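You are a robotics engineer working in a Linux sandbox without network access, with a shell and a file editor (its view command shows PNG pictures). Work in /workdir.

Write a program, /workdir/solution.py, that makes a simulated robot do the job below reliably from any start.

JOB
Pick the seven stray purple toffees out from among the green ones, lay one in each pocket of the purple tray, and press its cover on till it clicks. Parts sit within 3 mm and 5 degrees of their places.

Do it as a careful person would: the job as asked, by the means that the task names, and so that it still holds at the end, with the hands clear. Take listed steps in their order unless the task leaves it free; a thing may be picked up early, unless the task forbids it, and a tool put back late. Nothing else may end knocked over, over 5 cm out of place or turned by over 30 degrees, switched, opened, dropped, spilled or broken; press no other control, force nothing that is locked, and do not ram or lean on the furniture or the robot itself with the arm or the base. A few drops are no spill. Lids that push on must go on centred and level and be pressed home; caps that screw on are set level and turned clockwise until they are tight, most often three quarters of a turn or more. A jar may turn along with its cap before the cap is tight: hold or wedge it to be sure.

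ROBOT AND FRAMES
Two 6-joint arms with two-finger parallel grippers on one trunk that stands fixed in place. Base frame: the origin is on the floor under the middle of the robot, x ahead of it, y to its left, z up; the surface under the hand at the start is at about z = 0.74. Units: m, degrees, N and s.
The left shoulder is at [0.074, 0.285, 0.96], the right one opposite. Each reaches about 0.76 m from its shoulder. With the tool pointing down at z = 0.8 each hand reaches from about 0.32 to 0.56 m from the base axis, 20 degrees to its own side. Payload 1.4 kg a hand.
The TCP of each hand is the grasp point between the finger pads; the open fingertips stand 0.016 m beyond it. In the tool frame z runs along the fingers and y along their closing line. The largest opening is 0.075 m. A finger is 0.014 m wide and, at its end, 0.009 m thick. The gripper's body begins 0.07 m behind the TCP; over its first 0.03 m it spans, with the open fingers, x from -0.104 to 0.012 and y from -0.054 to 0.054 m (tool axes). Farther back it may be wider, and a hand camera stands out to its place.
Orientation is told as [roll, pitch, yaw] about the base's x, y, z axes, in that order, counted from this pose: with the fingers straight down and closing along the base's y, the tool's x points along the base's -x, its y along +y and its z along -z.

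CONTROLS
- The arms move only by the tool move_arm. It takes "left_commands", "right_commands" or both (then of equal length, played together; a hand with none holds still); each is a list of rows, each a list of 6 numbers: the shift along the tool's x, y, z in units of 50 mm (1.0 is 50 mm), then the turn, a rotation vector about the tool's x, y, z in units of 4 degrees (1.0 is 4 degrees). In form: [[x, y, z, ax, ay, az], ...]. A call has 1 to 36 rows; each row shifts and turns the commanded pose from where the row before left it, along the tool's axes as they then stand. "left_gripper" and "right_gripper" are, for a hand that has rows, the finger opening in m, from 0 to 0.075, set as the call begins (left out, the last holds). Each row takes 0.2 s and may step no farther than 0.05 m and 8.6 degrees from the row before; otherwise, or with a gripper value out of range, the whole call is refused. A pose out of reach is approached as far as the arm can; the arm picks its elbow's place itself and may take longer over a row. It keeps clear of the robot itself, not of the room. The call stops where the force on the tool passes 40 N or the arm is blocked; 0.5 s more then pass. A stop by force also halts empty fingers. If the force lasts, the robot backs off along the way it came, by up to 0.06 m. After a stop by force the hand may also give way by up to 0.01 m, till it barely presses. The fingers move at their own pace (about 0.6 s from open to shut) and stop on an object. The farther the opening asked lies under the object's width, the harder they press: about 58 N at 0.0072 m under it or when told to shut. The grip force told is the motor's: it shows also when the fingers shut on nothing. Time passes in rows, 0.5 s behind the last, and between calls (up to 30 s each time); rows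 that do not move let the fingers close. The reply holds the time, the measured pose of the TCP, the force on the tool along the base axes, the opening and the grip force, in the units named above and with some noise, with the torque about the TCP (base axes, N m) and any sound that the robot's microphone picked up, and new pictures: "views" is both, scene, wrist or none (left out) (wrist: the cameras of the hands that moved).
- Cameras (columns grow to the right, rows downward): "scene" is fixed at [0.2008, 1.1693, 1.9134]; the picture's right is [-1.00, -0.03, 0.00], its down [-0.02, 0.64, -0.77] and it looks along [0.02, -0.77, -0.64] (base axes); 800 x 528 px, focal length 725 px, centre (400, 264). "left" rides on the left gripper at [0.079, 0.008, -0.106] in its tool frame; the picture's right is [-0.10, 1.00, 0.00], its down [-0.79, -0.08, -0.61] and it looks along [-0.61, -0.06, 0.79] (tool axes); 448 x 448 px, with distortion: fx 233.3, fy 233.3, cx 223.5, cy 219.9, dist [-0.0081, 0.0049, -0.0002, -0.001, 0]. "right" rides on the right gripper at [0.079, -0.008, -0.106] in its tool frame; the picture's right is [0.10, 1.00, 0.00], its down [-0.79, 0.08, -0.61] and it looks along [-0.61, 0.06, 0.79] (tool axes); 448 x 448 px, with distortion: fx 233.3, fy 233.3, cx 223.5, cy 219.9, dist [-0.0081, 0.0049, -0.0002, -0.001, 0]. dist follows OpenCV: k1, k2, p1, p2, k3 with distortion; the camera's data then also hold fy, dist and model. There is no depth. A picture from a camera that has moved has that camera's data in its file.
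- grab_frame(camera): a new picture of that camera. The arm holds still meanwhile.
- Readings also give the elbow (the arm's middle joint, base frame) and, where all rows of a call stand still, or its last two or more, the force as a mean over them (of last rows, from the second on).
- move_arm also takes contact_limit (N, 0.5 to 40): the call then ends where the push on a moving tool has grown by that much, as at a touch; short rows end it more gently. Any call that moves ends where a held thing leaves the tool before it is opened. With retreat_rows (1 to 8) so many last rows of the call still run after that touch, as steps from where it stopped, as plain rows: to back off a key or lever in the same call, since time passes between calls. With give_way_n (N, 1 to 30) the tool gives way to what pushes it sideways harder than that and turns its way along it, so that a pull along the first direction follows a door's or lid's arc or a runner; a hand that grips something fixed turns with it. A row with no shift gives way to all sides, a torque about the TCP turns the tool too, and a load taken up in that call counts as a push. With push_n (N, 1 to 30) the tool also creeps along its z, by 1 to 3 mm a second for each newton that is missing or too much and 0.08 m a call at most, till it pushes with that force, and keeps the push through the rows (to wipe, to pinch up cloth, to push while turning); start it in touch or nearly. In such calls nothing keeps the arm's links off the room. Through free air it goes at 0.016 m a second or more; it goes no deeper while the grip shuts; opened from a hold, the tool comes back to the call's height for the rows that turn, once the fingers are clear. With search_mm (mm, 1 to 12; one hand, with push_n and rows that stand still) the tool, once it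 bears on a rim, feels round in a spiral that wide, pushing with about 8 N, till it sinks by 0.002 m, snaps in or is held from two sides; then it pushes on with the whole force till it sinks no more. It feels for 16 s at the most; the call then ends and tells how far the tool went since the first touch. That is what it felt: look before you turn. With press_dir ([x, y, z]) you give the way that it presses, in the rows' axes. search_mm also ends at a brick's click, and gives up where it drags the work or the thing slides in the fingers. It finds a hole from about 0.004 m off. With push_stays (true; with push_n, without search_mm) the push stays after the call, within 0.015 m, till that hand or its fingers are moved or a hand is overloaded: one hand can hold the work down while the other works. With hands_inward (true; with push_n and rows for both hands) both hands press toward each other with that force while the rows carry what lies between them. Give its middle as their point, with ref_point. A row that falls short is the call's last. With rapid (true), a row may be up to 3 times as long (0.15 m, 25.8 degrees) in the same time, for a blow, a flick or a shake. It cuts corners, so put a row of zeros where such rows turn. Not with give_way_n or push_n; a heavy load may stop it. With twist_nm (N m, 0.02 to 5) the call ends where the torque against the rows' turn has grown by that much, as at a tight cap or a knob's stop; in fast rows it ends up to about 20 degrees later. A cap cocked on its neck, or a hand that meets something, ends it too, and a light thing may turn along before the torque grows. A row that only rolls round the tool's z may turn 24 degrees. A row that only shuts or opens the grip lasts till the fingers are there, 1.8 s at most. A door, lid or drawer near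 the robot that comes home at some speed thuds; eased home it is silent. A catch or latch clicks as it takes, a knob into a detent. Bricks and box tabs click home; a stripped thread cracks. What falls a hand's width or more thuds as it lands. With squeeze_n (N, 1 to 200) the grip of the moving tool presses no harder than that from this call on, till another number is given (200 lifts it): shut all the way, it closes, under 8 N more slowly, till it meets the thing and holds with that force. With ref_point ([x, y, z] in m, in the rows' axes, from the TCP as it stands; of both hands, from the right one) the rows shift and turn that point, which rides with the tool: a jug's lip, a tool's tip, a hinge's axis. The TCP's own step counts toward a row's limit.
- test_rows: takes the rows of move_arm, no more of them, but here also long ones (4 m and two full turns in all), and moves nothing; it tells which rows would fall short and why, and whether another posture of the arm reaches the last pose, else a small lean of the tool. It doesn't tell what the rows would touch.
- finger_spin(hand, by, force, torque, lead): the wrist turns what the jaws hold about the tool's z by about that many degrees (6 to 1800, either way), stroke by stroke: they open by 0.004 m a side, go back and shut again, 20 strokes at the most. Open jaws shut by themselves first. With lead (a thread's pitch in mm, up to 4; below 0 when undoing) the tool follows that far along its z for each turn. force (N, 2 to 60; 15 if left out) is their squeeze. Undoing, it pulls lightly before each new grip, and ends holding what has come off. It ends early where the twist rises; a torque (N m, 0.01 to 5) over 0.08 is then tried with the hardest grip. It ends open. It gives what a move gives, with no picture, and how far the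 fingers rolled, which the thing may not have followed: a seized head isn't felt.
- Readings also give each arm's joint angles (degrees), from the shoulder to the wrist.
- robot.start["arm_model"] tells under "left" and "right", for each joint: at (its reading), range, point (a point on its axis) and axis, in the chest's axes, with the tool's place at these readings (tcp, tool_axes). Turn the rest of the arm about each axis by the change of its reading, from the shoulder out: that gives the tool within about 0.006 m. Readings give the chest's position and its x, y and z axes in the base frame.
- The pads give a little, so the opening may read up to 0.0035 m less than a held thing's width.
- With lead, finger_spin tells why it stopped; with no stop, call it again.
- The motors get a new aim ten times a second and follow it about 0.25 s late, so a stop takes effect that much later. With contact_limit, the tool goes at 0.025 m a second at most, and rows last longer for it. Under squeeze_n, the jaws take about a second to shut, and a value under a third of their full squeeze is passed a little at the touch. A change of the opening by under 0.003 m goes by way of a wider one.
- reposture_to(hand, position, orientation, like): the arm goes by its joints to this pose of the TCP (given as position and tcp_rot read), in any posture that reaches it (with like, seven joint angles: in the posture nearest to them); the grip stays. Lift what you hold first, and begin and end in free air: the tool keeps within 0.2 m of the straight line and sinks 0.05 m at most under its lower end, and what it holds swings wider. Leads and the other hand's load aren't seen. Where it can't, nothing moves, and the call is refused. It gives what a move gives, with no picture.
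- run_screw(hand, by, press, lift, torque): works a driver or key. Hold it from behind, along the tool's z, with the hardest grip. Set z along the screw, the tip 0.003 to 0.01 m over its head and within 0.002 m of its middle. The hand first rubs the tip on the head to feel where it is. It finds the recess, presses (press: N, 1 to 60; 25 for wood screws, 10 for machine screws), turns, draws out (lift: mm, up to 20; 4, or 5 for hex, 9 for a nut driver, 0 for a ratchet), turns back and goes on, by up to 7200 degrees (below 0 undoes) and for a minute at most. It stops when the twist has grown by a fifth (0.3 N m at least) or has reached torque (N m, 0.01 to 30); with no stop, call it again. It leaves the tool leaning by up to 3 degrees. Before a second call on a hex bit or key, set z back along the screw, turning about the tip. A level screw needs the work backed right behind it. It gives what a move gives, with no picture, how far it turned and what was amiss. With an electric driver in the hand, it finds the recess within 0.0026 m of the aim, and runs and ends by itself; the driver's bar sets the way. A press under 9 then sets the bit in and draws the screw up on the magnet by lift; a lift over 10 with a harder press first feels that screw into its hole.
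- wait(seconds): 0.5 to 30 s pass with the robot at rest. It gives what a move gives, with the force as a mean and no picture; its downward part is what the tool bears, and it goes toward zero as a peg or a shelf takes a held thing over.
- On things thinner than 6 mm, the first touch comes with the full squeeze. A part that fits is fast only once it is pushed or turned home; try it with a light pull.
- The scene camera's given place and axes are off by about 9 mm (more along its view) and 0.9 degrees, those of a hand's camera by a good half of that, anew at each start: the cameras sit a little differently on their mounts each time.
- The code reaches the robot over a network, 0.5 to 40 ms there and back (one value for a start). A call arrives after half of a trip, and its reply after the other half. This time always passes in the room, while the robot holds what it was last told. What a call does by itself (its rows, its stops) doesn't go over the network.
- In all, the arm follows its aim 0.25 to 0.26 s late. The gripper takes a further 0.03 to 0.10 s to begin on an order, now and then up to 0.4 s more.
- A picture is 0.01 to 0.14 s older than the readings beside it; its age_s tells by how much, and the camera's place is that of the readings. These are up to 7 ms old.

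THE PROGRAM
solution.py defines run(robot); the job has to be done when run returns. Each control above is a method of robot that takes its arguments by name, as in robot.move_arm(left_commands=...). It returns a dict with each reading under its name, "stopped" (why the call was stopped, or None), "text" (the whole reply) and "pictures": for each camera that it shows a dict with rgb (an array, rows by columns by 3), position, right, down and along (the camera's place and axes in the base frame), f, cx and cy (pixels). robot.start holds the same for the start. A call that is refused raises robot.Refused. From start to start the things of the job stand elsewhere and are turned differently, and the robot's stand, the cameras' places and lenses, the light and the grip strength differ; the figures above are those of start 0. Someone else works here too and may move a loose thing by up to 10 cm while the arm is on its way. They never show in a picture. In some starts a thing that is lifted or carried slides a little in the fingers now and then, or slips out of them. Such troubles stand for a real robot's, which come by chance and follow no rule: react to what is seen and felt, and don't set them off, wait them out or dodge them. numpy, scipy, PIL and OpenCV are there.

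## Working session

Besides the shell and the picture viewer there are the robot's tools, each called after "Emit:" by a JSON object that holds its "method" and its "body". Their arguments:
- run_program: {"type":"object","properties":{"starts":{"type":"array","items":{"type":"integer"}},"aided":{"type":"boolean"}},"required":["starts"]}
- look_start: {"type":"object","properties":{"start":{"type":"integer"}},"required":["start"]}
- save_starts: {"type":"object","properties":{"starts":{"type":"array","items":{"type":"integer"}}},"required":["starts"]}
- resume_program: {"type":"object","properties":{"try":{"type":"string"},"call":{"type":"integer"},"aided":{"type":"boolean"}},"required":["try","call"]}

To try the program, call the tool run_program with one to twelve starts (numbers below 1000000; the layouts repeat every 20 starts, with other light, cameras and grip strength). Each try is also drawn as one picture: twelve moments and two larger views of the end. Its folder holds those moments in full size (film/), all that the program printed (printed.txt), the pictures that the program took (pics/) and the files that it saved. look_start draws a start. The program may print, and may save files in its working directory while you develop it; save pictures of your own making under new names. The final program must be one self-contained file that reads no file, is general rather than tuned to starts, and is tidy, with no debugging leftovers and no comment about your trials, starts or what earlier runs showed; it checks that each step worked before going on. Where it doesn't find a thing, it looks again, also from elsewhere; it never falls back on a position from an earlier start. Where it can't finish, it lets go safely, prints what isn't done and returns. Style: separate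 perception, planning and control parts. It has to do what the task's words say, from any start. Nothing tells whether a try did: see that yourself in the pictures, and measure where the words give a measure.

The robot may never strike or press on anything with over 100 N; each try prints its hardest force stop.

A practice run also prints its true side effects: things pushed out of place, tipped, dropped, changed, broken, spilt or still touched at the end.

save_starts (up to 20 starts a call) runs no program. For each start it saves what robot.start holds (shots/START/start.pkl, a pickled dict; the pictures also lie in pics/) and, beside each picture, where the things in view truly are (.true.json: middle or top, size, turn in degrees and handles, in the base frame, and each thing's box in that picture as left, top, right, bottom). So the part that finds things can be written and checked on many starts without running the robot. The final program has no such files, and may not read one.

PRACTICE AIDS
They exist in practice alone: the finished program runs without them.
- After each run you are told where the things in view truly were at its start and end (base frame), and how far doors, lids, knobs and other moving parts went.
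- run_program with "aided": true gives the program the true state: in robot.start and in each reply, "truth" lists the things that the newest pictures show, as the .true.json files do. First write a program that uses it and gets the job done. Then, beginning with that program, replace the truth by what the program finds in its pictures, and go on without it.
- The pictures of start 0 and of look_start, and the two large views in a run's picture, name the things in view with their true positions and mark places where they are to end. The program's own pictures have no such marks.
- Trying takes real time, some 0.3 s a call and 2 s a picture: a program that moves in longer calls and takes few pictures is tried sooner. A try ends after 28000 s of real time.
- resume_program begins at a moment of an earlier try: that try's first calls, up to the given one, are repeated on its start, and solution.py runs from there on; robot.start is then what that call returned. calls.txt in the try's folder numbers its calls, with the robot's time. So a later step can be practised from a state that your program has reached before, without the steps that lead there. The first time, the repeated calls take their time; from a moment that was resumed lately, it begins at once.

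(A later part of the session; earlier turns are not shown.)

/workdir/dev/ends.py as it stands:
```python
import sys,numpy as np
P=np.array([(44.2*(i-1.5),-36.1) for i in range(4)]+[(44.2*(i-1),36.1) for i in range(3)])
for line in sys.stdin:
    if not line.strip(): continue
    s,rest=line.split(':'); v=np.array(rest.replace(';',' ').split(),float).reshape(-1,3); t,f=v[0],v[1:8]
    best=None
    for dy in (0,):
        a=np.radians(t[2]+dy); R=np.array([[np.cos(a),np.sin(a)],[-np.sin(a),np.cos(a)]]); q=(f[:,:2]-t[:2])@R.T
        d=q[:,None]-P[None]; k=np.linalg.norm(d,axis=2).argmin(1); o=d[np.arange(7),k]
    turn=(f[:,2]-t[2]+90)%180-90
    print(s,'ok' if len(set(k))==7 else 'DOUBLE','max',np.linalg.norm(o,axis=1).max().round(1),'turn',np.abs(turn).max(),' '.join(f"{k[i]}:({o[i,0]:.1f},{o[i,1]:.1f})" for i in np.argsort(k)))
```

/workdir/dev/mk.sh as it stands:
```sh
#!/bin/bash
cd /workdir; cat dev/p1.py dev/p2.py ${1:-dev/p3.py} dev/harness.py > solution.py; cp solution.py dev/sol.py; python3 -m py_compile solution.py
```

Emit:
{"method": "run_program", "body": {"starts": [62,64,66,70,72,75,77,78,61,73,76,63]}}

```text
start 62: the program ran to its end; ended at 1625 s after 1145 calls; force stops 0; side effects: none; picture: runs/029_start62/film.png
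truly, at the start (base frame, m): tasting tray middle [0.268, -0.294, 0.747], turned -89.0 degrees; purple toffee middle [0.244, 0.125, 0.752], turned 176.0 degrees; purple toffee middle [0.25, -0.022, 0.752], turned 172.0 degrees; purple toffee middle [0.335, 0.171, 0.752], turned -7.0 degrees; purple toffee middle [0.327, 0.072, 0.752], turned 138.0 degrees; purple toffee middle [0.341, -0.066, 0.752], turned -79.0 degrees; purple toffee middle [0.405, 0.131, 0.752], turned 13.0 degrees; purple toffee middle [0.429, 0.02, 0.752], turned -173.0 degrees; tray cover middle [0.507, -0.297, 0.765], turned 129.0 degrees; green toffee middle [0.266, 0.025, 0.752], turned -102.0 degrees; green toffee middle [0.249, 0.074, 0.752], turned 81.0 degrees; green toffee middle [0.35, 0.024, 0.752], turned 97.0 degrees; green toffee middle [0.34, -0.013, 0.752], turned -83.0 degrees; low sweet bin middle [0.338, 0.051, 0.765], turned -86.0 degrees; green toffee middle [0.319, 0.123, 0.752], turned -92.0 degrees; green toffee middle [0.263, -0.085, 0.752], turned 103.0 degrees
truly, at the end (base frame, m): tasting tray middle [0.268, -0.294, 0.747], turned -89.0 degrees; purple toffee middle [0.233, -0.362, 0.754], turned -90.0 degrees; purple toffee middle [0.303, -0.337, 0.754], turned 90.0 degrees; purple toffee middle [0.232, -0.272, 0.754], turned -87.0 degrees; purple toffee middle [0.304, -0.293, 0.754], turned 90.0 degrees; purple toffee middle [0.302, -0.248, 0.754], turned 91.0 degrees; purple toffee middle [0.229, -0.228, 0.754], turned -89.0 degrees; purple toffee middle [0.231, -0.316, 0.754], turned 93.0 degrees; tray cover middle [0.268, -0.294, 0.771], turned 91.0 degrees; lollipop sign middle [0.385, 0.34, 0.807], turned -90.0 degrees; stand post middle [0.293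, 0.305, 0.795], turned -90.0 degrees; parts holder middle [0.338, 0.34, 0.75], turned -90.0 degrees; green toffee middle [0.262, -0.085, 0.752], turned 103.0 degrees; green toffee middle [0.428, -0.077, 0.752], turned -90.0 degrees; green toffee middle [0.43, -0.037, 0.752], turned 102.0 degrees; green toffee middle [0.341, -0.011, 0.752], turned -86.0 degrees
Trying again: the grip missed
Trying again: the grip missed
Trying again: the fingers met something
Done.

start 64: the program ran to its end; ended at 1076 s after 811 calls; force stops 0; side effects: none; picture: runs/029_start64/film.png
truly, at the start (base frame, m): tasting tray middle [0.242, -0.272, 0.747], turned -97.0 degrees; purple toffee middle [0.236, 0.135, 0.752], turned 172.0 degrees; purple toffee middle [0.23, -0.012, 0.752], turned 168.0 degrees; purple toffee middle [0.331, 0.174, 0.752], turned -11.0 degrees; purple toffee middle [0.315, 0.075, 0.752], turned 134.0 degrees; purple toffee middle [0.318, -0.063, 0.752], turned -83.0 degrees; purple toffee middle [0.397, 0.129, 0.752], turned 9.0 degrees; purple toffee middle [0.413, 0.016, 0.752], turned -177.0 degrees; tray cover middle [0.501, -0.298, 0.765], turned -143.0 degrees; green toffee middle [0.251, 0.034, 0.752], turned -106.0 degrees; green toffee middle [0.237, 0.084, 0.752], turned 77.0 degrees; green toffee middle [0.334, 0.026, 0.752], turned 93.0 degrees; green toffee middle [0.322, -0.01, 0.752], turned -87.0 degrees; low sweet bin middle [0.324, 0.054, 0.765], turned -90.0 degrees; green toffee middle [0.311, 0.127, 0.752], turned -96.0 degrees; green toffee middle [0.238, -0.075, 0.752], turned 99.0 degrees
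truly, at the end (base frame, m): tasting tray middle [0.268, -0.274, 0.747], turned -97.0 degrees; purple toffee middle [0.234, -0.248, 0.754], turned 83.0 degrees; purple toffee middle [0.239, -0.203, 0.754], turned 81.0 degrees; purple toffee middle [0.231, -0.292, 0.754], turned 84.0 degrees; purple toffee middle [0.299, -0.322, 0.754], turned 83.0 degrees; purple toffee middle [0.308, -0.234, 0.754], turned -97.0 degrees; purple toffee middle [0.224, -0.338, 0.754], turned -95.0 degrees; purple toffee middle [0.303, -0.28, 0.754], turned 82.0 degrees; tray cover middle [0.268, -0.274, 0.771], turned 83.0 degrees; stand post middle [0.293, 0.375, 0.795], turned -90.0 degrees; lollipop sign middle [0.385, 0.34, 0.807], turned -90.0 degrees; green toffee middle [0.238, -0.076, 0.752], turned 99.0 degrees; green toffee middle [0.404, -0.082, 0.752], turned -94.0 degrees; parts holder middle [0.338, 0.34, 0.75], turned -90.0 degrees; green toffee middle [0.409, -0.042, 0.752], turned 98.0 degrees; green toffee middle [0.321, -0.01, 0.752], turned -87.0 degrees
Done.

start 66: the program ran to its end; ended at 722 s after 575 calls; force stops 0; side effects: none; picture: runs/029_start66/film.png
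truly, at the start (base frame, m): tasting tray middle [0.239, -0.283, 0.747], turned -95.0 degrees; purple toffee middle [0.318, 0.151, 0.752], turned 163.0 degrees; purple toffee middle [0.289, 0.007, 0.752], turned 159.0 degrees; purple toffee middle [0.417, 0.176, 0.752], turned -20.0 degrees; purple toffee middle [0.386, 0.08, 0.752], turned 125.0 degrees; purple toffee middle [0.368, -0.057, 0.752], turned -92.0 degrees; purple toffee middle [0.476, 0.12, 0.752], turned 0.0 degrees; purple toffee middle [0.473, 0.006, 0.752], turned 174.0 degrees; tray cover middle [0.464, -0.334, 0.765], turned 172.0 degrees; stand post middle [0.293, 0.375, 0.795], turned -90.0 degrees; lollipop sign middle [0.385, 0.34, 0.807], turned -90.0 degrees; stand post middle [0.293, 0.305, 0.795], turned -90.0 degrees; parts holder middle [0.338, 0.34, 0.75], turned -90.0 degrees; stand base middle [0.318, 0.565, 0.753], turned -90.0 degrees; green toffee middle [0.342, 0.203, 0.752], turned -98.0 degrees; stand shelf middle [0.193, 0.565, 0.749], turned -90.0 degrees
truly, at the end (base frame, m): tasting tray middle [0.269, -0.285, 0.747], turned -95.0 degrees; purple toffee middle [0.31, -0.244, 0.754], turned 85.0 degrees; purple toffee middle [0.235, -0.262, 0.754], turned 85.0 degrees; purple toffee middle [0.238, -0.218, 0.754], turned 86.0 degrees; purple toffee middle [0.302, -0.332, 0.754], turned 85.0 degrees; purple toffee middle [0.232, -0.306, 0.754], turned -95.0 degrees; purple toffee middle [0.228, -0.348, 0.754], turned 85.0 degrees; purple toffee middle [0.306, -0.288, 0.754], turned 85.0 degrees; tray cover middle [0.269, -0.285, 0.771], turned 85.0 degrees; stand post middle [0.293, 0.375, 0.795], turned -90.0 degrees; stand post middle [0.293, 0.305, 0.795],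 turned -90.0 degrees; lollipop sign middle [0.385, 0.34, 0.807], turned -90.0 degrees; parts holder middle [0.338, 0.34, 0.75], turned -90.0 degrees; green toffee middle [0.287, -0.056, 0.752], turned 90.0 degrees; green toffee middle [0.45, -0.088, 0.752], turned -103.0 degrees; stand base middle [0.318, 0.565, 0.753], turned -90.0 degrees
Done.

start 70: the program ran to its end; ended at 700 s after 563 calls; force stops 0; side effects: none; picture: runs/029_start70/film.png
truly, at the start (base frame, m): tasting tray middle [0.23, -0.278, 0.747], turned -94.0 degrees; purple toffee middle [0.248, 0.109, 0.752], turned 178.0 degrees; purple toffee middle [0.259, -0.037, 0.752], turned 174.0 degrees; purple toffee middle [0.338, 0.159, 0.752], turned -5.0 degrees; purple toffee middle [0.333, 0.059, 0.752], turned 140.0 degrees; purple toffee middle [0.351, -0.078, 0.752], turned -77.0 degrees; purple toffee middle [0.409, 0.121, 0.752], turned 15.0 degrees; purple toffee middle [0.437, 0.01, 0.752], turned -171.0 degrees; tray cover middle [0.527, -0.282, 0.765], turned 6.0 degrees; stand post middle [0.293, 0.375, 0.795], turned -90.0 degrees; lollipop sign middle [0.385, 0.34, 0.807], turned -90.0 degrees; stand post middle [0.293, 0.305, 0.795], turned -90.0 degrees; parts holder middle [0.338, 0.34, 0.75], turned -90.0 degrees; stand base middle [0.318, 0.565, 0.753], turned -90.0 degrees; stand shelf middle [0.193, 0.565, 0.749], turned -90.0 degrees; green toffee middle [0.258, 0.166, 0.752], turned -83.0 degrees
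truly, at the end (base frame, m): tasting tray middle [0.257, -0.28, 0.747], turned -95.0 degrees; purple toffee middle [0.294, -0.283, 0.754], turned 85.0 degrees; purple toffee middle [0.29, -0.328, 0.754], turned 87.0 degrees; purple toffee middle [0.219, -0.299, 0.754], turned -97.0 degrees; purple toffee middle [0.297, -0.239, 0.754], turned 85.0 degrees; purple toffee middle [0.222, -0.255, 0.754], turned -94.0 degrees; purple toffee middle [0.211, -0.342, 0.754], turned 86.0 degrees; purple toffee middle [0.228, -0.211, 0.754], turned -94.0 degrees; tray cover middle [0.257, -0.28, 0.771], turned -94.0 degrees; green toffee middle [0.273, -0.099, 0.752], turned 105.0 degrees; parts holder middle [0.338, 0.34, 0.75], turned -90.0 degrees; green toffee middle [0.439, -0.087, 0.752], turned -88.0 degrees; green toffee middle [0.349, -0.025, 0.752], turned -81.0 degrees; green toffee middle [0.44, -0.047, 0.752], turned 104.0 degrees; green toffee middle [0.274, 0.011, 0.752], turned -100.0 degrees; green toffee middle [0.357, 0.012, 0.752], turned 99.0 degrees
Not done: the cover is on, but 1 toffees may lie off centre.

start 72: the program ran to its end; ended at 985 s after 743 calls; force stops 0; side effects: none; picture: runs/029_start72/film.png
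truly, at the start (base frame, m): tasting tray middle [0.283, -0.283, 0.747], turned -97.0 degrees; purple toffee middle [0.233, 0.146, 0.752], turned 170.0 degrees; purple toffee middle [0.224, 0.0, 0.752], turned 166.0 degrees; purple toffee middle [0.328, 0.184, 0.752], turned -13.0 degrees; purple toffee middle [0.31, 0.085, 0.752], turned 132.0 degrees; purple toffee middle [0.31, -0.053, 0.752], turned -85.0 degrees; purple toffee middle [0.394, 0.137, 0.752], turned 7.0 degrees; purple toffee middle [0.407, 0.023, 0.752], turned -179.0 degrees; tray cover middle [0.576, -0.266, 0.765], turned 177.0 degrees; green toffee middle [0.245, 0.045, 0.752], turned -108.0 degrees; green toffee middle [0.315, 0.0, 0.752], turned -89.0 degrees; green toffee middle [0.328, 0.035, 0.752], turned 91.0 degrees; low sweet bin middle [0.319, 0.064, 0.765], turned -92.0 degrees; green toffee middle [0.233, 0.095, 0.752], turned 75.0 degrees; green toffee middle [0.23, -0.064, 0.752], turned 97.0 degrees; green toffee middle [0.308, 0.137, 0.752], turned -98.0 degrees
truly, at the end (base frame, m): tasting tray middle [0.283, -0.283, 0.747], turned -97.0 degrees; purple toffee middle [0.324, -0.243, 0.754], turned 83.0 degrees; purple toffee middle [0.245, -0.301, 0.754], turned 82.0 degrees; purple toffee middle [0.238, -0.344, 0.754], turned 84.0 degrees; purple toffee middle [0.313, -0.331, 0.754], turned 83.0 degrees; purple toffee middle [0.318, -0.287, 0.754], turned -96.0 degrees; purple toffee middle [0.256, -0.213, 0.754], turned -101.0 degrees; purple toffee middle [0.25, -0.257, 0.754], turned 82.0 degrees; tray cover middle [0.283, -0.283, 0.771], turned -98.0 degrees; lollipop sign middle [0.385, 0.34, 0.807], turned -90.0 degrees; stand post middle [0.293, 0.305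, 0.795], turned -90.0 degrees; parts holder middle [0.338, 0.34, 0.75], turned -90.0 degrees; green toffee middle [0.396, -0.072, 0.752], turned -96.0 degrees; green toffee middle [0.23, -0.063, 0.752], turned 97.0 degrees; green toffee middle [0.402, -0.033, 0.752], turned 96.0 degrees; green toffee middle [0.25, 0.202, 0.752], turned -91.0 degrees
Trying again: the fingers met something
Trying again: the hand won't settle
Done.

start 75: the program ran to its end; ended at 948 s after 736 calls; force stops 0; side effects: none; picture: runs/029_start75/film.png
truly, at the start (base frame, m): tasting tray middle [0.287, -0.291, 0.747], turned -88.0 degrees; purple toffee middle [0.254, 0.125, 0.752], turned 176.0 degrees; purple toffee middle [0.258, -0.022, 0.752], turned 172.0 degrees; purple toffee middle [0.345, 0.171, 0.752], turned -7.0 degrees; purple toffee middle [0.336, 0.072, 0.752], turned 138.0 degrees; purple toffee middle [0.349, -0.066, 0.752], turned -79.0 degrees; purple toffee middle [0.415, 0.131, 0.752], turned 13.0 degrees; purple toffee middle [0.438, 0.019, 0.752], turned -173.0 degrees; tray cover middle [0.551, -0.258, 0.765], turned -154.0 degrees; green toffee middle [0.258, 0.075, 0.752], turned 81.0 degrees; green toffee middle [0.275, 0.026, 0.752], turned -102.0 degrees; low sweet bin middle [0.347, 0.051, 0.765], turned -86.0 degrees; green toffee middle [0.358, 0.024, 0.752], turned 97.0 degrees; green toffee middle [0.329, 0.123, 0.752], turned -92.0 degrees; green toffee middle [0.349, -0.013, 0.752], turned -83.0 degrees; green toffee middle [0.265, 0.181, 0.752], turned -85.0 degrees
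truly, at the end (base frame, m): tasting tray middle [0.286, -0.291, 0.747], turned -88.0 degrees; purple toffee middle [0.253, -0.358, 0.754], turned 93.0 degrees; purple toffee middle [0.251, -0.271, 0.754], turned 92.0 degrees; purple toffee middle [0.324, -0.333, 0.754], turned 91.0 degrees; purple toffee middle [0.319, -0.245, 0.754], turned 92.0 degrees; purple toffee middle [0.324, -0.29, 0.754], turned 93.0 degrees; purple toffee middle [0.251, -0.315, 0.754], turned 92.0 degrees; purple toffee middle [0.247, -0.226, 0.754], turned -88.0 degrees; tray cover middle [0.286, -0.291, 0.771], turned 92.0 degrees; stand post middle [0.293, 0.375, 0.795], turned -90.0 degrees; lollipop sign middle [0.385, 0.34, 0.807], turned -90.0 degrees; stand post middle [0.293, 0.305, 0.795], turned -90.0 degrees; green toffee middle [0.272, -0.084, 0.752], turned 103.0 degrees; parts holder middle [0.338, 0.34, 0.75], turned -90.0 degrees; green toffee middle [0.438, -0.078, 0.752], turned -90.0 degrees; green toffee middle [0.44, -0.038, 0.752], turned 102.0 degrees
Trying again: the fingers met something
Trying again: a toffee is gone
Trying again: the hand won't settle over the pocket
Trying again: no empty pocket is within reach
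Trying again: no empty pocket is within reach
Done.

start 77: the program ran to its end; ended at 1461 s after 1141 calls; force stops 0; side effects: none; picture: runs/029_start77/film.png
truly, at the start (base frame, m): tasting tray middle [0.236, -0.256, 0.747], turned -91.0 degrees; purple toffee middle [0.205, 0.114, 0.752], turned 175.0 degrees; purple toffee middle [0.208, -0.033, 0.752], turned 171.0 degrees; purple toffee middle [0.296, 0.159, 0.752], turned -8.0 degrees; purple toffee middle [0.287, 0.059, 0.752], turned 137.0 degrees; purple toffee middle [0.298, -0.079, 0.752], turned -80.0 degrees; purple toffee middle [0.366, 0.117, 0.752], turned 12.0 degrees; purple toffee middle [0.388, 0.006, 0.752], turned -174.0 degrees; tray cover middle [0.459, -0.303, 0.765], turned -114.0 degrees; green toffee middle [0.308, 0.011, 0.752], turned 96.0 degrees; low sweet bin middle [0.297, 0.039, 0.765], turned -87.0 degrees; green toffee middle [0.225, 0.014, 0.752], turned -103.0 degrees; green toffee middle [0.298, -0.025, 0.752], turned -84.0 degrees; green toffee middle [0.208, 0.063, 0.752], turned 80.0 degrees; green toffee middle [0.28, 0.111, 0.752], turned -93.0 degrees; green toffee middle [0.364, 0.064, 0.752], turned -74.0 degrees
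truly, at the end (base frame, m): tasting tray middle [0.254, -0.255, 0.747], turned -91.0 degrees; purple toffee middle [0.218, -0.188, 0.754], turned -91.0 degrees; purple toffee middle [0.289, -0.299, 0.754], turned 89.0 degrees; purple toffee middle [0.217, -0.276, 0.754], turned -89.0 degrees; purple toffee middle [0.289, -0.254, 0.754], turned 89.0 degrees; purple toffee middle [0.217, -0.233, 0.754], turned 90.0 degrees; purple toffee middle [0.214, -0.321, 0.754], turned 85.0 degrees; purple toffee middle [0.29, -0.209, 0.754], turned 89.0 degrees; tray cover middle [0.254, -0.255, 0.771], turned -91.0 degrees; green toffee middle [0.245, -0.098, 0.752], turned 105.0 degrees; stand post middle [0.293, 0.305, 0.795], turned -90.0 degrees; green toffee middle [0.411, -0.089, 0.752], turned -91.0 degrees; green toffee middle [0.324, -0.023, 0.752], turned -84.0 degrees; green toffee middle [0.413, -0.049, 0.752], turned 101.0 degrees; green toffee middle [0.334, 0.014, 0.752], turned 96.0 degrees; green toffee middle [0.248, 0.019, 0.752], turned -102.0 degrees
Trying again: the fingers met something
Trying again: a pocket is out of reach
Trying again: a pocket is out of reach
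Trying again: a pocket is out of reach
Done.

start 78: the program ran to its end; ended at 655 s after 518 calls; force stops 0; side effects: none; picture: runs/029_start78/film.png
truly, at the start (base frame, m): tasting tray middle [0.261, -0.305, 0.747], turned -97.0 degrees; purple toffee middle [0.284, 0.156, 0.752], turned 169.0 degrees; purple toffee middle [0.272, 0.009, 0.752], turned 165.0 degrees; purple toffee middle [0.379, 0.191, 0.752], turned -14.0 degrees; purple toffee middle [0.36, 0.093, 0.752], turned 131.0 degrees; purple toffee middle [0.357, -0.045, 0.752], turned -86.0 degrees; purple toffee middle [0.444, 0.143, 0.752], turned 6.0 degrees; purple toffee middle [0.455, 0.03, 0.752], turned -180.0 degrees; tray cover middle [0.505, -0.257, 0.765], turned -12.0 degrees; stand post middle [0.293, 0.375, 0.795], turned -90.0 degrees; lollipop sign middle [0.385, 0.34, 0.807], turned -90.0 degrees; stand post middle [0.293, 0.305, 0.795], turned -90.0 degrees; parts holder middle [0.338, 0.34, 0.75], turned -90.0 degrees; stand base middle [0.318, 0.565, 0.753], turned -90.0 degrees; green toffee middle [0.301, 0.21, 0.752], turned -92.0 degrees; stand shelf middle [0.193, 0.565, 0.749], turned -90.0 degrees
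truly, at the end (base frame, m): tasting tray middle [0.275, -0.306, 0.747], turned -97.0 degrees; purple toffee middle [0.311, -0.31, 0.754], turned 84.0 degrees; purple toffee middle [0.231, -0.367, 0.754], turned 85.0 degrees; purple toffee middle [0.236, -0.324, 0.754], turned -99.0 degrees; purple toffee middle [0.306, -0.355, 0.754], turned 82.0 degrees; purple toffee middle [0.249, -0.236, 0.754], turned -96.0 degrees; purple toffee middle [0.243, -0.279, 0.754], turned -95.0 degrees; purple toffee middle [0.317, -0.266, 0.754], turned 83.0 degrees; tray cover middle [0.275, -0.306, 0.771], turned 83.0 degrees; lollipop sign middle [0.385, 0.34, 0.807], turned -90.0 degrees; stand post middle [0.293, 0.305, 0.795], turned -90.0 degrees; parts holder middle [0.338, 0.34, 0.75], turned -90.0 degrees; green toffee middle [0.277, -0.054, 0.752], turned 96.0 degrees; green toffee middle [0.301, 0.21, 0.752], turned -92.0 degrees; green toffee middle [0.442, -0.067, 0.752], turned -97.0 degrees; green toffee middle [0.449, -0.027, 0.752], turned 95.0 degrees
Done.

start 61: the program ran to its end; ended at 841 s after 628 calls; force stops 0; side effects: none; picture: runs/029_start61/film.png
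truly, at the start (base frame, m): tasting tray middle [0.253, -0.243, 0.747], turned -88.0 degrees; purple toffee middle [0.249, 0.159, 0.752], turned 159.0 degrees; purple toffee middle [0.212, 0.017, 0.752], turned 155.0 degrees; purple toffee middle [0.35, 0.177, 0.752], turned -24.0 degrees; purple toffee middle [0.314, 0.084, 0.752], turned 121.0 degrees; purple toffee middle [0.287, -0.052, 0.752], turned -96.0 degrees; purple toffee middle [0.405, 0.118, 0.752], turned -4.0 degrees; purple toffee middle [0.396, 0.005, 0.752], turned 170.0 degrees; tray cover middle [0.461, -0.261, 0.765], turned -79.0 degrees; green toffee middle [0.242, 0.057, 0.752], turned -119.0 degrees; green toffee middle [0.302, -0.001, 0.752], turned -100.0 degrees; green toffee middle [0.321, 0.032, 0.752], turned 80.0 degrees; low sweet bin middle [0.318, 0.061, 0.765], turned -103.0 degrees; green toffee middle [0.239, 0.109, 0.752], turned 64.0 degrees; green toffee middle [0.206, -0.047, 0.752], turned 86.0 degrees; green toffee middle [0.321, 0.136, 0.752], turned -109.0 degrees
truly, at the end (base frame, m): tasting tray middle [0.279, -0.243, 0.747], turned -88.0 degrees; purple toffee middle [0.241, -0.223, 0.754], turned -91.0 degrees; purple toffee middle [0.245, -0.266, 0.754], turned -89.0 degrees; purple toffee middle [0.242, -0.178, 0.754], turned -87.0 degrees; purple toffee middle [0.315, -0.242, 0.754], turned 92.0 degrees; purple toffee middle [0.246, -0.311, 0.754], turned -90.0 degrees; purple toffee middle [0.314, -0.198, 0.754], turned -88.0 degrees; purple toffee middle [0.316, -0.287, 0.754], turned 93.0 degrees; tray cover middle [0.279, -0.243, 0.771], turned -88.0 degrees; green toffee middle [0.367, -0.089, 0.752], turned -107.0 degrees; lollipop sign middle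 [0.385, 0.34, 0.807], turned -90.0 degrees; green toffee middle [0.381, -0.051, 0.752], turned 85.0 degrees; parts holder middle [0.338, 0.34, 0.75], turned -90.0 degrees; green toffee middle [0.206, -0.047, 0.752], turned 86.0 degrees; green toffee middle [0.302, -0.001, 0.752], turned -100.0 degrees; green toffee middle [0.322, 0.031, 0.752], turned 80.0 degrees
Trying again: the hand won't settle
Trying again: the hand won't settle
Done.

start 73: the program ran to its end; ended at 743 s after 566 calls; force stops 0; side effects: none; picture: runs/029_start73/film.png
truly, at the start (base frame, m): tasting tray middle [0.246, -0.289, 0.747], turned -77.0 degrees; purple toffee middle [0.188, 0.124, 0.752], turned 177.0 degrees; purple toffee middle [0.195, -0.023, 0.752], turned 173.0 degrees; purple toffee middle [0.278, 0.172, 0.752], turned -6.0 degrees; purple toffee middle [0.272, 0.072, 0.752], turned 139.0 degrees; purple toffee middle [0.287, -0.065, 0.752], turned -78.0 degrees; purple toffee middle [0.349, 0.133, 0.752], turned 14.0 degrees; purple toffee middle [0.374, 0.021, 0.752], turned -172.0 degrees; tray cover middle [0.506, -0.282, 0.765], turned -42.0 degrees; green toffee middle [0.295, 0.025, 0.752], turned 98.0 degrees; green toffee middle [0.286, -0.012, 0.752], turned -82.0 degrees; low sweet bin middle [0.282, 0.052, 0.765], turned -85.0 degrees; green toffee middle [0.211, 0.025, 0.752], turned -101.0 degrees; green toffee middle [0.349, 0.079, 0.752], turned -72.0 degrees; green toffee middle [0.193, 0.073, 0.752], turned 82.0 degrees; green toffee middle [0.263, 0.123, 0.752], turned -91.0 degrees
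truly, at the end (base frame, m): tasting tray middle [0.273, -0.282, 0.747], turned -78.0 degrees; purple toffee middle [0.251, -0.354, 0.754], turned 102.0 degrees; purple toffee middle [0.234, -0.27, 0.754], turned 102.0 degrees; purple toffee middle [0.316, -0.318, 0.754], turned 103.0 degrees; purple toffee middle [0.3, -0.231, 0.754], turned 103.0 degrees; purple toffee middle [0.308, -0.277, 0.754], turned -78.0 degrees; purple toffee middle [0.224, -0.225, 0.754], turned 101.0 degrees; purple toffee middle [0.242, -0.309, 0.754], turned 102.0 degrees; tray cover middle [0.273, -0.282, 0.771], turned -78.0 degrees; stand post middle [0.293, 0.375, 0.795], turned -90.0 degrees; lollipop sign middle [0.385, 0.34, 0.807], turned -90.0 degrees; stand post middle [0.293, 0.305, 0.795], turned -90.0 degrees; parts holder middle [0.338, 0.34, 0.75], turned -90.0 degrees; green toffee middle [0.239, -0.08, 0.752], turned 103.0 degrees; green toffee middle [0.405, -0.073, 0.752], turned -90.0 degrees; stand base middle [0.318, 0.565, 0.753], turned -90.0 degrees
Done.

start 76: the program ran to its end; ended at 1075 s after 784 calls; force stops 0; side effects: none; picture: runs/029_start76/film.png
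truly, at the start (base frame, m): tasting tray middle [0.24, -0.27, 0.747], turned -88.0 degrees; purple toffee middle [0.217, 0.1, 0.752], turned 175.0 degrees; purple toffee middle [0.22, -0.047, 0.752], turned 171.0 degrees; purple toffee middle [0.309, 0.145, 0.752], turned -8.0 degrees; purple toffee middle [0.299, 0.045, 0.752], turned 137.0 degrees; purple toffee middle [0.31, -0.092, 0.752], turned -80.0 degrees; purple toffee middle [0.378, 0.103, 0.752], turned 12.0 degrees; purple toffee middle [0.4, -0.009, 0.752], turned -174.0 degrees; tray cover middle [0.443, -0.309, 0.765], turned -98.0 degrees; green toffee middle [0.237, 0.0, 0.752], turned -103.0 degrees; green toffee middle [0.221, 0.049, 0.752], turned 80.0 degrees; low sweet bin middle [0.309, 0.025, 0.765], turned -87.0 degrees; green toffee middle [0.321, -0.003, 0.752], turned 96.0 degrees; green toffee middle [0.292, 0.097, 0.752], turned -93.0 degrees; green toffee middle [0.311, -0.039, 0.752], turned -84.0 degrees; green toffee middle [0.377, 0.05, 0.752], turned -74.0 degrees
truly, at the end (base frame, m): tasting tray middle [0.256, -0.269, 0.747], turned -88.0 degrees; purple toffee middle [0.294, -0.312, 0.754], turned 92.0 degrees; purple toffee middle [0.29, -0.224, 0.754], turned 90.0 degrees; purple toffee middle [0.216, -0.204, 0.754], turned 91.0 degrees; purple toffee middle [0.291, -0.267, 0.754], turned 93.0 degrees; purple toffee middle [0.221, -0.336, 0.754], turned 93.0 degrees; purple toffee middle [0.219, -0.25, 0.754], turned 94.0 degrees; purple toffee middle [0.219, -0.293, 0.754], turned -86.0 degrees; tray cover middle [0.256, -0.269, 0.771], turned -88.0 degrees; green toffee middle [0.247, -0.11, 0.752], turned 103.0 degrees; lollipop sign middle [0.385, 0.34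, 0.807], turned -90.0 degrees; stand post middle [0.293, 0.305, 0.795], turned -90.0 degrees; green toffee middle [0.413, -0.105, 0.752], turned -90.0 degrees; green toffee middle [0.326, -0.039, 0.752], turned -83.0 degrees; green toffee middle [0.415, -0.065, 0.752], turned 102.0 degrees; green toffee middle [0.252, -0.001, 0.752], turned -102.0 degrees
Trying again: the fingers met something
Trying again: the fingers met something
Done.

start 63: the program ran to its end; ended at 528 s after 433 calls; force stops 0; side effects: none; picture: runs/029_start63/film.png
truly, at the start (base frame, m): tasting tray middle [0.241, -0.348, 0.747], turned -88.0 degrees; purple toffee middle [0.252, 0.051, 0.752], turned 175.0 degrees; purple toffee middle [0.255, -0.096, 0.752], turned 171.0 degrees; purple toffee middle [0.344, 0.096, 0.752], turned -8.0 degrees; purple toffee middle [0.334, -0.004, 0.752], turned 137.0 degrees; purple toffee middle [0.346, -0.141, 0.752], turned -80.0 degrees; purple toffee middle [0.413, 0.055, 0.752], turned 12.0 degrees; purple toffee middle [0.435, -0.057, 0.752], turned -174.0 degrees; tray cover middle [0.511, -0.36, 0.765], turned 128.0 degrees; green toffee middle [0.273, -0.049, 0.752], turned -103.0 degrees; green toffee middle [0.256, 0.0, 0.752], turned 80.0 degrees; green toffee middle [0.356, -0.052, 0.752], turned 96.0 degrees; low sweet bin middle [0.344, -0.024, 0.765], turned -87.0 degrees; green toffee middle [0.346, -0.088, 0.752], turned -84.0 degrees; green toffee middle [0.327, 0.048, 0.752], turned -93.0 degrees; green toffee middle [0.267, -0.159, 0.752], turned 102.0 degrees
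truly, at the end (base frame, m): tasting tray middle [0.272, -0.347, 0.747], turned -89.0 degrees; purple toffee middle [0.234, -0.282, 0.754], turned 93.0 degrees; purple toffee middle [0.237, -0.413, 0.754], turned 90.0 degrees; purple toffee middle [0.306, -0.303, 0.754], turned -87.0 degrees; purple toffee middle [0.309, -0.39, 0.754], turned 92.0 degrees; purple toffee middle [0.234, -0.326, 0.754], turned -87.0 degrees; purple toffee middle [0.307, -0.346, 0.754], turned -88.0 degrees; purple toffee middle [0.235, -0.37, 0.754], turned 91.0 degrees; tray cover middle [0.272, -0.347, 0.771], turned 91.0 degrees; green toffee middle [0.267, -0.159, 0.752], turned 102.0 degrees; lollipop sign middle [0.385, 0.24, 0.807], turned -90.0 degrees; green toffee middle [0.433, -0.154, 0.752], turned -91.0 degrees; parts holder middle [0.338, 0.24, 0.75], turned -90.0 degrees; green toffee middle [0.346, -0.088, 0.752], turned -84.0 degrees; green toffee middle [0.435, -0.114, 0.752], turned 101.0 degrees; green toffee middle [0.273, -0.049, 0.752], turned -103.0 degrees
Done.
```

```bash
cd /workdir; python3 dev/ends.py <<'EOF'
62: 268 -294 -89; 233 -362 -90; 303 -337 90; 232 -272 -87; 304 -293 90; 302 -248 91; 229 -228 -89; 231 -316 93
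64: 268 -274 -97; 234 -248 83; 239 -203 81; 231 -292 84; 299 -322 83; 308 -234 -97; 224 -338 -95; 303 -280 82
66: 269 -285 -95; 310 -244 85; 235 -262 85; 238 -218 86; 302 -332 85; 232 -306 -95; 228 -348 85; 306 -288 85
70: 257 -280 -94.5; 294 -283 85; 290 -328 87; 219 -299 -97; 297 -239 85; 222 -255 -94; 211 -342 86; 228 -211 -94
72: 283 -283 -97.5; 324 -243 83; 245 -301 82; 238 -344 84; 313 -331 83; 318 -287 -96; 256 -213 -101; 250 -257 82
75: 286 -291 -88; 253 -358 93; 251 -271 92; 324 -333 91; 319 -245 92; 324 -290 93; 251 -315 92; 247 -226 -88
77: 254 -255 -91; 218 -188 -91; 289 -299 89; 217 -276 -89; 289 -254 89; 217 -233 90; 214 -321 85; 290 -209 89
78: 275 -306 -97; 311 -310 84; 231 -367 85; 236 -324 -99; 306 -355 82; 249 -236 -96; 243 -279 -95; 317 -266 83
61: 279 -243 -88; 241 -223 -91; 245 -266 -89; 242 -178 -87; 315 -242 92; 246 -311 -90; 314 -198 -88; 316 -287 93
73: 273 -282 -78; 251 -354 102; 234 -270 102; 316 -318 103; 300 -231 103; 308 -277 -78; 224 -225 101; 242 -309 102
76: 256 -269 -88; 294 -312 92; 290 -224 90; 216 -204 91; 291 -267 93; 221 -336 93; 219 -250 94; 219 -293 -86
63: 272 -347 -89; 234 -282 93; 237 -413 90; 306 -303 -87; 309 -390 92; 234 -326 -87; 307 -346 -88; 235 -370 91
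EOF
ls runs/029_start70; tail -5 runs/029_start70/calls.txt | cut -c1-200
```

```text
62 ok max 1.9 turn 2.0 0:(-0.4,-1.7) 1:(-0.5,0.5) 2:(-0.7,-1.3) 3:(1.1,-0.1) 4:(-1.2,-1.3) 5:(-0.4,-0.1) 6:(-0.6,-1.9)
64 ok max 2.6 turn 2.0 0:(-0.6,-1.3) 1:(0.4,-0.8) 2:(0.3,1.6) 3:(2.6,0.2) 4:(-0.4,-1.3) 5:(1.7,-0.6) 6:(-0.3,0.5)
66 ok max 2.3 turn 1.0 0:(2.3,-0.6) 1:(2.2,0.2) 2:(2.0,1.1) 3:(0.0,0.7) 4:(-0.2,1.2) 5:(-0.2,1.0) 6:(-0.3,0.9)
70 ok max 5.0 turn 2.5 0:(-0.2,1.8) 1:(-0.1,-0.8) 2:(-0.2,-0.3) 3:(-0.9,-4.9) 4:(0.2,0.6) 5:(0.1,1.0) 6:(1.1,0.6)
72 ok max 1.1 turn 3.5 0:(0.4,0.2) 1:(0.6,-0.0) 2:(0.7,0.8) 3:(0.1,-0.6) 4:(-0.8,-0.7) 5:(-0.6,-0.9) 6:(-0.5,-0.1)
75 ok max 2.0 turn 1.0 0:(-0.0,-0.6) 1:(0.9,1.8) 2:(0.7,0.3) 3:(-0.5,0.8) 4:(-0.6,-1.5) 5:(0.3,1.9) 6:(-0.9,0.4)
77 ok max 2.8 turn 4.0 0:(-0.1,-1.1) 1:(0.7,-1.3) 2:(-0.5,-0.5) 3:(0.4,-2.7) 4:(-2.4,-0.9) 5:(-1.6,-1.1) 6:(-0.8,-0.3)
78 ok max 1.8 turn 2.0 0:(-0.0,1.8) 1:(-0.8,1.0) 2:(0.5,-0.4) 3:(-0.4,-0.1) 4:(-0.6,0.7) 5:(-0.4,0.1) 6:(0.7,0.6)
61 ok max 1.4 turn 3.0 0:(0.0,1.4) 1:(0.8,-1.2) 2:(-0.3,1.3) 3:(0.5,0.7) 4:(0.4,0.4) 5:(0.3,-0.1) 6:(1.1,-0.7)
73 ok max 2.5 turn 1.0 0:(0.4,0.0) 1:(2.3,0.4) 2:(-2.1,0.2) 3:(-0.4,-0.4) 4:(-0.1,0.9) 5:(2.4,-0.8) 6:(-0.0,-1.5)
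76 ok max 1.8 turn 2.0 0:(-0.1,-1.6) 1:(1.8,-0.2) 2:(0.6,-1.7) 3:(-0.6,-1.2) 4:(0.4,-0.6) 5:(-0.8,-1.1) 6:(0.1,0.4)
63 ok max 1.6 turn 2.0 0:(0.6,-0.8) 1:(0.4,-1.5) 2:(0.3,-1.3) 3:(-0.9,-0.0) 4:(0.8,-1.3) 5:(-0.4,-1.1) 6:(-0.6,0.1)
calls.txt
film
film.png
pics
printed.txt
solution.py
559 696.7 s move_arm
560 698.0 s move_arm
561 698.7 s move_arm
562 699.8 s move_arm
563 700.5 s move_arm
```

View /workdir/runs/029_start70/film.png

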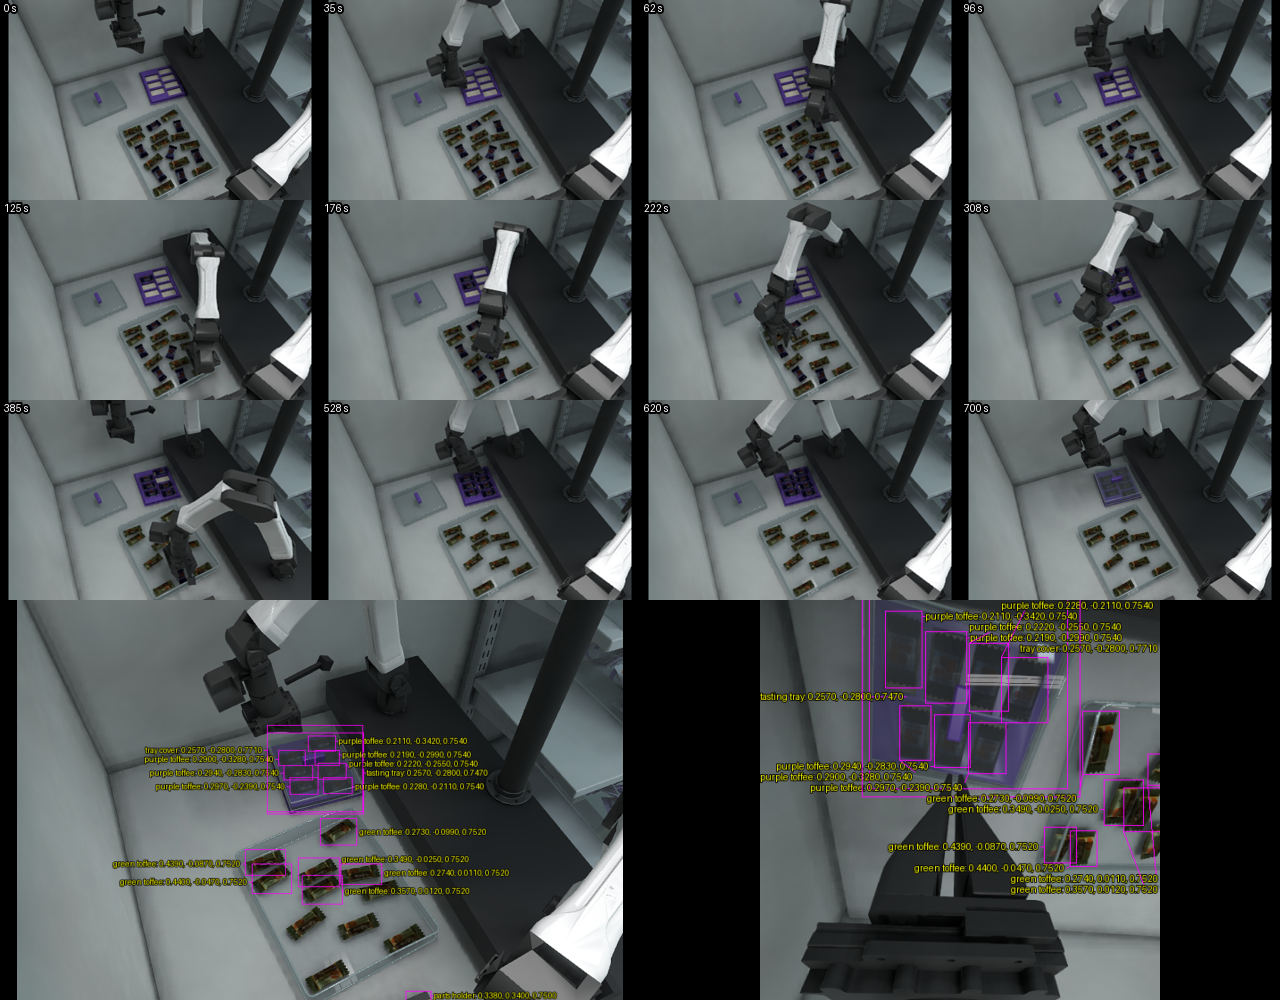

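```bash
cd /workdir; dev/mk.sh
```

```text
(no output)
```

Emit:
{"method": "run_program", "body": {"starts": [70,77,62,75]}}

```text
start 70: the program ran to its end; ended at 811 s after 664 calls; force stops 0; side effects: none; picture: runs/030_start70/film.png
truly, at the start (base frame, m): tasting tray middle [0.23, -0.278, 0.747], turned -94.0 degrees; purple toffee middle [0.248, 0.109, 0.752], turned 178.0 degrees; purple toffee middle [0.259, -0.037, 0.752], turned 174.0 degrees; purple toffee middle [0.338, 0.159, 0.752], turned -5.0 degrees; purple toffee middle [0.333, 0.059, 0.752], turned 140.0 degrees; purple toffee middle [0.351, -0.078, 0.752], turned -77.0 degrees; purple toffee middle [0.409, 0.121, 0.752], turned 15.0 degrees; purple toffee middle [0.437, 0.01, 0.752], turned -171.0 degrees; tray cover middle [0.527, -0.282, 0.765], turned 6.0 degrees; stand post middle [0.293, 0.375, 0.795], turned -90.0 degrees; lollipop sign middle [0.385, 0.34, 0.807], turned -90.0 degrees; stand post middle [0.293, 0.305, 0.795], turned -90.0 degrees; parts holder middle [0.338, 0.34, 0.75], turned -90.0 degrees; stand base middle [0.318, 0.565, 0.753], turned -90.0 degrees; stand shelf middle [0.193, 0.565, 0.749], turned -90.0 degrees; green toffee middle [0.258, 0.166, 0.752], turned -83.0 degrees
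truly, at the end (base frame, m): tasting tray middle [0.261, -0.28, 0.747], turned -94.0 degrees; purple toffee middle [0.297, -0.283, 0.754], turned 83.0 degrees; purple toffee middle [0.293, -0.327, 0.754], turned 85.0 degrees; purple toffee middle [0.226, -0.255, 0.754], turned 84.0 degrees; purple toffee middle [0.302, -0.239, 0.754], turned 84.0 degrees; purple toffee middle [0.23, -0.211, 0.754], turned -93.0 degrees; purple toffee middle [0.223, -0.299, 0.754], turned 87.0 degrees; purple toffee middle [0.215, -0.343, 0.754], turned -94.0 degrees; tray cover middle [0.261, -0.28, 0.771], turned -94.0 degrees; green toffee middle [0.274, -0.099, 0.752], turned 105.0 degrees; parts holder middle [0.338, 0.34, 0.75], turned -90.0 degrees; green toffee middle [0.439, -0.087, 0.752], turned -88.0 degrees; green toffee middle [0.349, -0.025, 0.752], turned -81.0 degrees; green toffee middle [0.44, -0.046, 0.752], turned 104.0 degrees; green toffee middle [0.274, 0.011, 0.752], turned -100.0 degrees; green toffee middle [0.358, 0.012, 0.752], turned 99.0 degrees
Not done: the cover is on, but 1 toffees may lie off centre.

start 77: the program ran to its end; ended at 933 s after 691 calls; force stops 0; side effects: none; picture: runs/030_start77/film.png
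truly, at the start (base frame, m): tasting tray middle [0.236, -0.256, 0.747], turned -91.0 degrees; purple toffee middle [0.205, 0.114, 0.752], turned 175.0 degrees; purple toffee middle [0.208, -0.033, 0.752], turned 171.0 degrees; purple toffee middle [0.296, 0.159, 0.752], turned -8.0 degrees; purple toffee middle [0.287, 0.059, 0.752], turned 137.0 degrees; purple toffee middle [0.298, -0.079, 0.752], turned -80.0 degrees; purple toffee middle [0.366, 0.117, 0.752], turned 12.0 degrees; purple toffee middle [0.388, 0.006, 0.752], turned -174.0 degrees; tray cover middle [0.459, -0.303, 0.765], turned -114.0 degrees; green toffee middle [0.308, 0.011, 0.752], turned 96.0 degrees; low sweet bin middle [0.297, 0.039, 0.765], turned -87.0 degrees; green toffee middle [0.225, 0.014, 0.752], turned -103.0 degrees; green toffee middle [0.298, -0.025, 0.752], turned -84.0 degrees; green toffee middle [0.208, 0.063, 0.752], turned 80.0 degrees; green toffee middle [0.28, 0.111, 0.752], turned -93.0 degrees; green toffee middle [0.364, 0.064, 0.752], turned -74.0 degrees
truly, at the end (base frame, m): tasting tray middle [0.254, -0.256, 0.747], turned -91.0 degrees; purple toffee middle [0.22, -0.191, 0.754], turned -93.0 degrees; purple toffee middle [0.289, -0.3, 0.754], turned 89.0 degrees; purple toffee middle [0.217, -0.321, 0.754], turned -94.0 degrees; purple toffee middle [0.291, -0.258, 0.754], turned 89.0 degrees; purple toffee middle [0.216, -0.234, 0.754], turned 89.0 degrees; purple toffee middle [0.216, -0.277, 0.754], turned -92.0 degrees; purple toffee middle [0.292, -0.213, 0.754], turned 87.0 degrees; tray cover middle [0.254, -0.256, 0.771], turned -92.0 degrees; green toffee middle [0.242, -0.096, 0.752], turned 102.0 degrees; stand post middle [0.293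, 0.305, 0.795], turned -90.0 degrees; green toffee middle [0.408, -0.093, 0.752], turned -91.0 degrees; parts holder middle [0.338, 0.34, 0.75], turned -90.0 degrees; green toffee middle [0.322, -0.026, 0.752], turned -84.0 degrees; green toffee middle [0.411, -0.053, 0.752], turned 101.0 degrees; green toffee middle [0.332, 0.01, 0.752], turned 96.0 degrees
Done.

start 62: the program ran to its end; ended at 896 s after 628 calls; force stops 0; side effects: none; picture: runs/030_start62/film.png
truly, at the start (base frame, m): tasting tray middle [0.268, -0.294, 0.747], turned -89.0 degrees; purple toffee middle [0.244, 0.125, 0.752], turned 176.0 degrees; purple toffee middle [0.25, -0.022, 0.752], turned 172.0 degrees; purple toffee middle [0.335, 0.171, 0.752], turned -7.0 degrees; purple toffee middle [0.327, 0.072, 0.752], turned 138.0 degrees; purple toffee middle [0.341, -0.066, 0.752], turned -79.0 degrees; purple toffee middle [0.405, 0.131, 0.752], turned 13.0 degrees; purple toffee middle [0.429, 0.02, 0.752], turned -173.0 degrees; tray cover middle [0.507, -0.297, 0.765], turned 129.0 degrees; green toffee middle [0.266, 0.025, 0.752], turned -102.0 degrees; green toffee middle [0.249, 0.074, 0.752], turned 81.0 degrees; green toffee middle [0.35, 0.024, 0.752], turned 97.0 degrees; green toffee middle [0.34, -0.013, 0.752], turned -83.0 degrees; low sweet bin middle [0.338, 0.051, 0.765], turned -86.0 degrees; green toffee middle [0.319, 0.123, 0.752], turned -92.0 degrees; green toffee middle [0.263, -0.085, 0.752], turned 103.0 degrees
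truly, at the end (base frame, m): tasting tray middle [0.268, -0.294, 0.747], turned -89.0 degrees; purple toffee middle [0.234, -0.36, 0.754], turned 89.0 degrees; purple toffee middle [0.305, -0.338, 0.754], turned 90.0 degrees; purple toffee middle [0.233, -0.315, 0.754], turned 92.0 degrees; purple toffee middle [0.303, -0.295, 0.754], turned 91.0 degrees; purple toffee middle [0.231, -0.23, 0.754], turned 90.0 degrees; purple toffee middle [0.233, -0.273, 0.754], turned -87.0 degrees; purple toffee middle [0.304, -0.251, 0.754], turned 91.0 degrees; tray cover middle [0.268, -0.294, 0.771], turned 91.0 degrees; lollipop sign middle [0.385, 0.34, 0.807], turned -90.0 degrees; stand post middle [0.293, 0.305, 0.795], turned -90.0 degrees; parts holder middle [0.338, 0.34, 0.75], turned -90.0 degrees; green toffee middle [0.263, -0.085, 0.752], turned 103.0 degrees; green toffee middle [0.428, -0.077, 0.752], turned -90.0 degrees; green toffee middle [0.34, -0.013, 0.752], turned -83.0 degrees; green toffee middle [0.431, -0.037, 0.752], turned 102.0 degrees
Done.

start 75: the program ran to its end; ended at 674 s after 520 calls; force stops 0; side effects: none; picture: runs/030_start75/film.png
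truly, at the start (base frame, m): tasting tray middle [0.287, -0.291, 0.747], turned -88.0 degrees; purple toffee middle [0.254, 0.125, 0.752], turned 176.0 degrees; purple toffee middle [0.258, -0.022, 0.752], turned 172.0 degrees; purple toffee middle [0.345, 0.171, 0.752], turned -7.0 degrees; purple toffee middle [0.336, 0.072, 0.752], turned 138.0 degrees; purple toffee middle [0.349, -0.066, 0.752], turned -79.0 degrees; purple toffee middle [0.415, 0.131, 0.752], turned 13.0 degrees; purple toffee middle [0.438, 0.019, 0.752], turned -173.0 degrees; tray cover middle [0.551, -0.258, 0.765], turned -154.0 degrees; green toffee middle [0.258, 0.075, 0.752], turned 81.0 degrees; green toffee middle [0.275, 0.026, 0.752], turned -102.0 degrees; low sweet bin middle [0.347, 0.051, 0.765], turned -86.0 degrees; green toffee middle [0.358, 0.024, 0.752], turned 97.0 degrees; green toffee middle [0.329, 0.123, 0.752], turned -92.0 degrees; green toffee middle [0.349, -0.013, 0.752], turned -83.0 degrees; green toffee middle [0.265, 0.181, 0.752], turned -85.0 degrees
truly, at the end (base frame, m): tasting tray middle [0.286, -0.291, 0.747], turned -88.0 degrees; purple toffee middle [0.322, -0.244, 0.754], turned 94.0 degrees; purple toffee middle [0.248, -0.226, 0.754], turned 92.0 degrees; purple toffee middle [0.323, -0.29, 0.754], turned 92.0 degrees; purple toffee middle [0.255, -0.358, 0.754], turned 92.0 degrees; purple toffee middle [0.252, -0.315, 0.754], turned -88.0 degrees; purple toffee middle [0.324, -0.335, 0.754], turned -89.0 degrees; purple toffee middle [0.249, -0.271, 0.754], turned -88.0 degrees; tray cover middle [0.286, -0.291, 0.771], turned 92.0 degrees; stand post middle [0.293, 0.375, 0.795], turned -90.0 degrees; lollipop sign middle [0.385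, 0.34, 0.807], turned -90.0 degrees; stand post middle [0.293, 0.305, 0.795], turned -90.0 degrees; parts holder middle [0.338, 0.34, 0.75], turned -90.0 degrees; green toffee middle [0.27, -0.084, 0.752], turned 103.0 degrees; green toffee middle [0.436, -0.078, 0.752], turned -90.0 degrees; green toffee middle [0.439, -0.038, 0.752], turned 102.0 degrees
Done.
```

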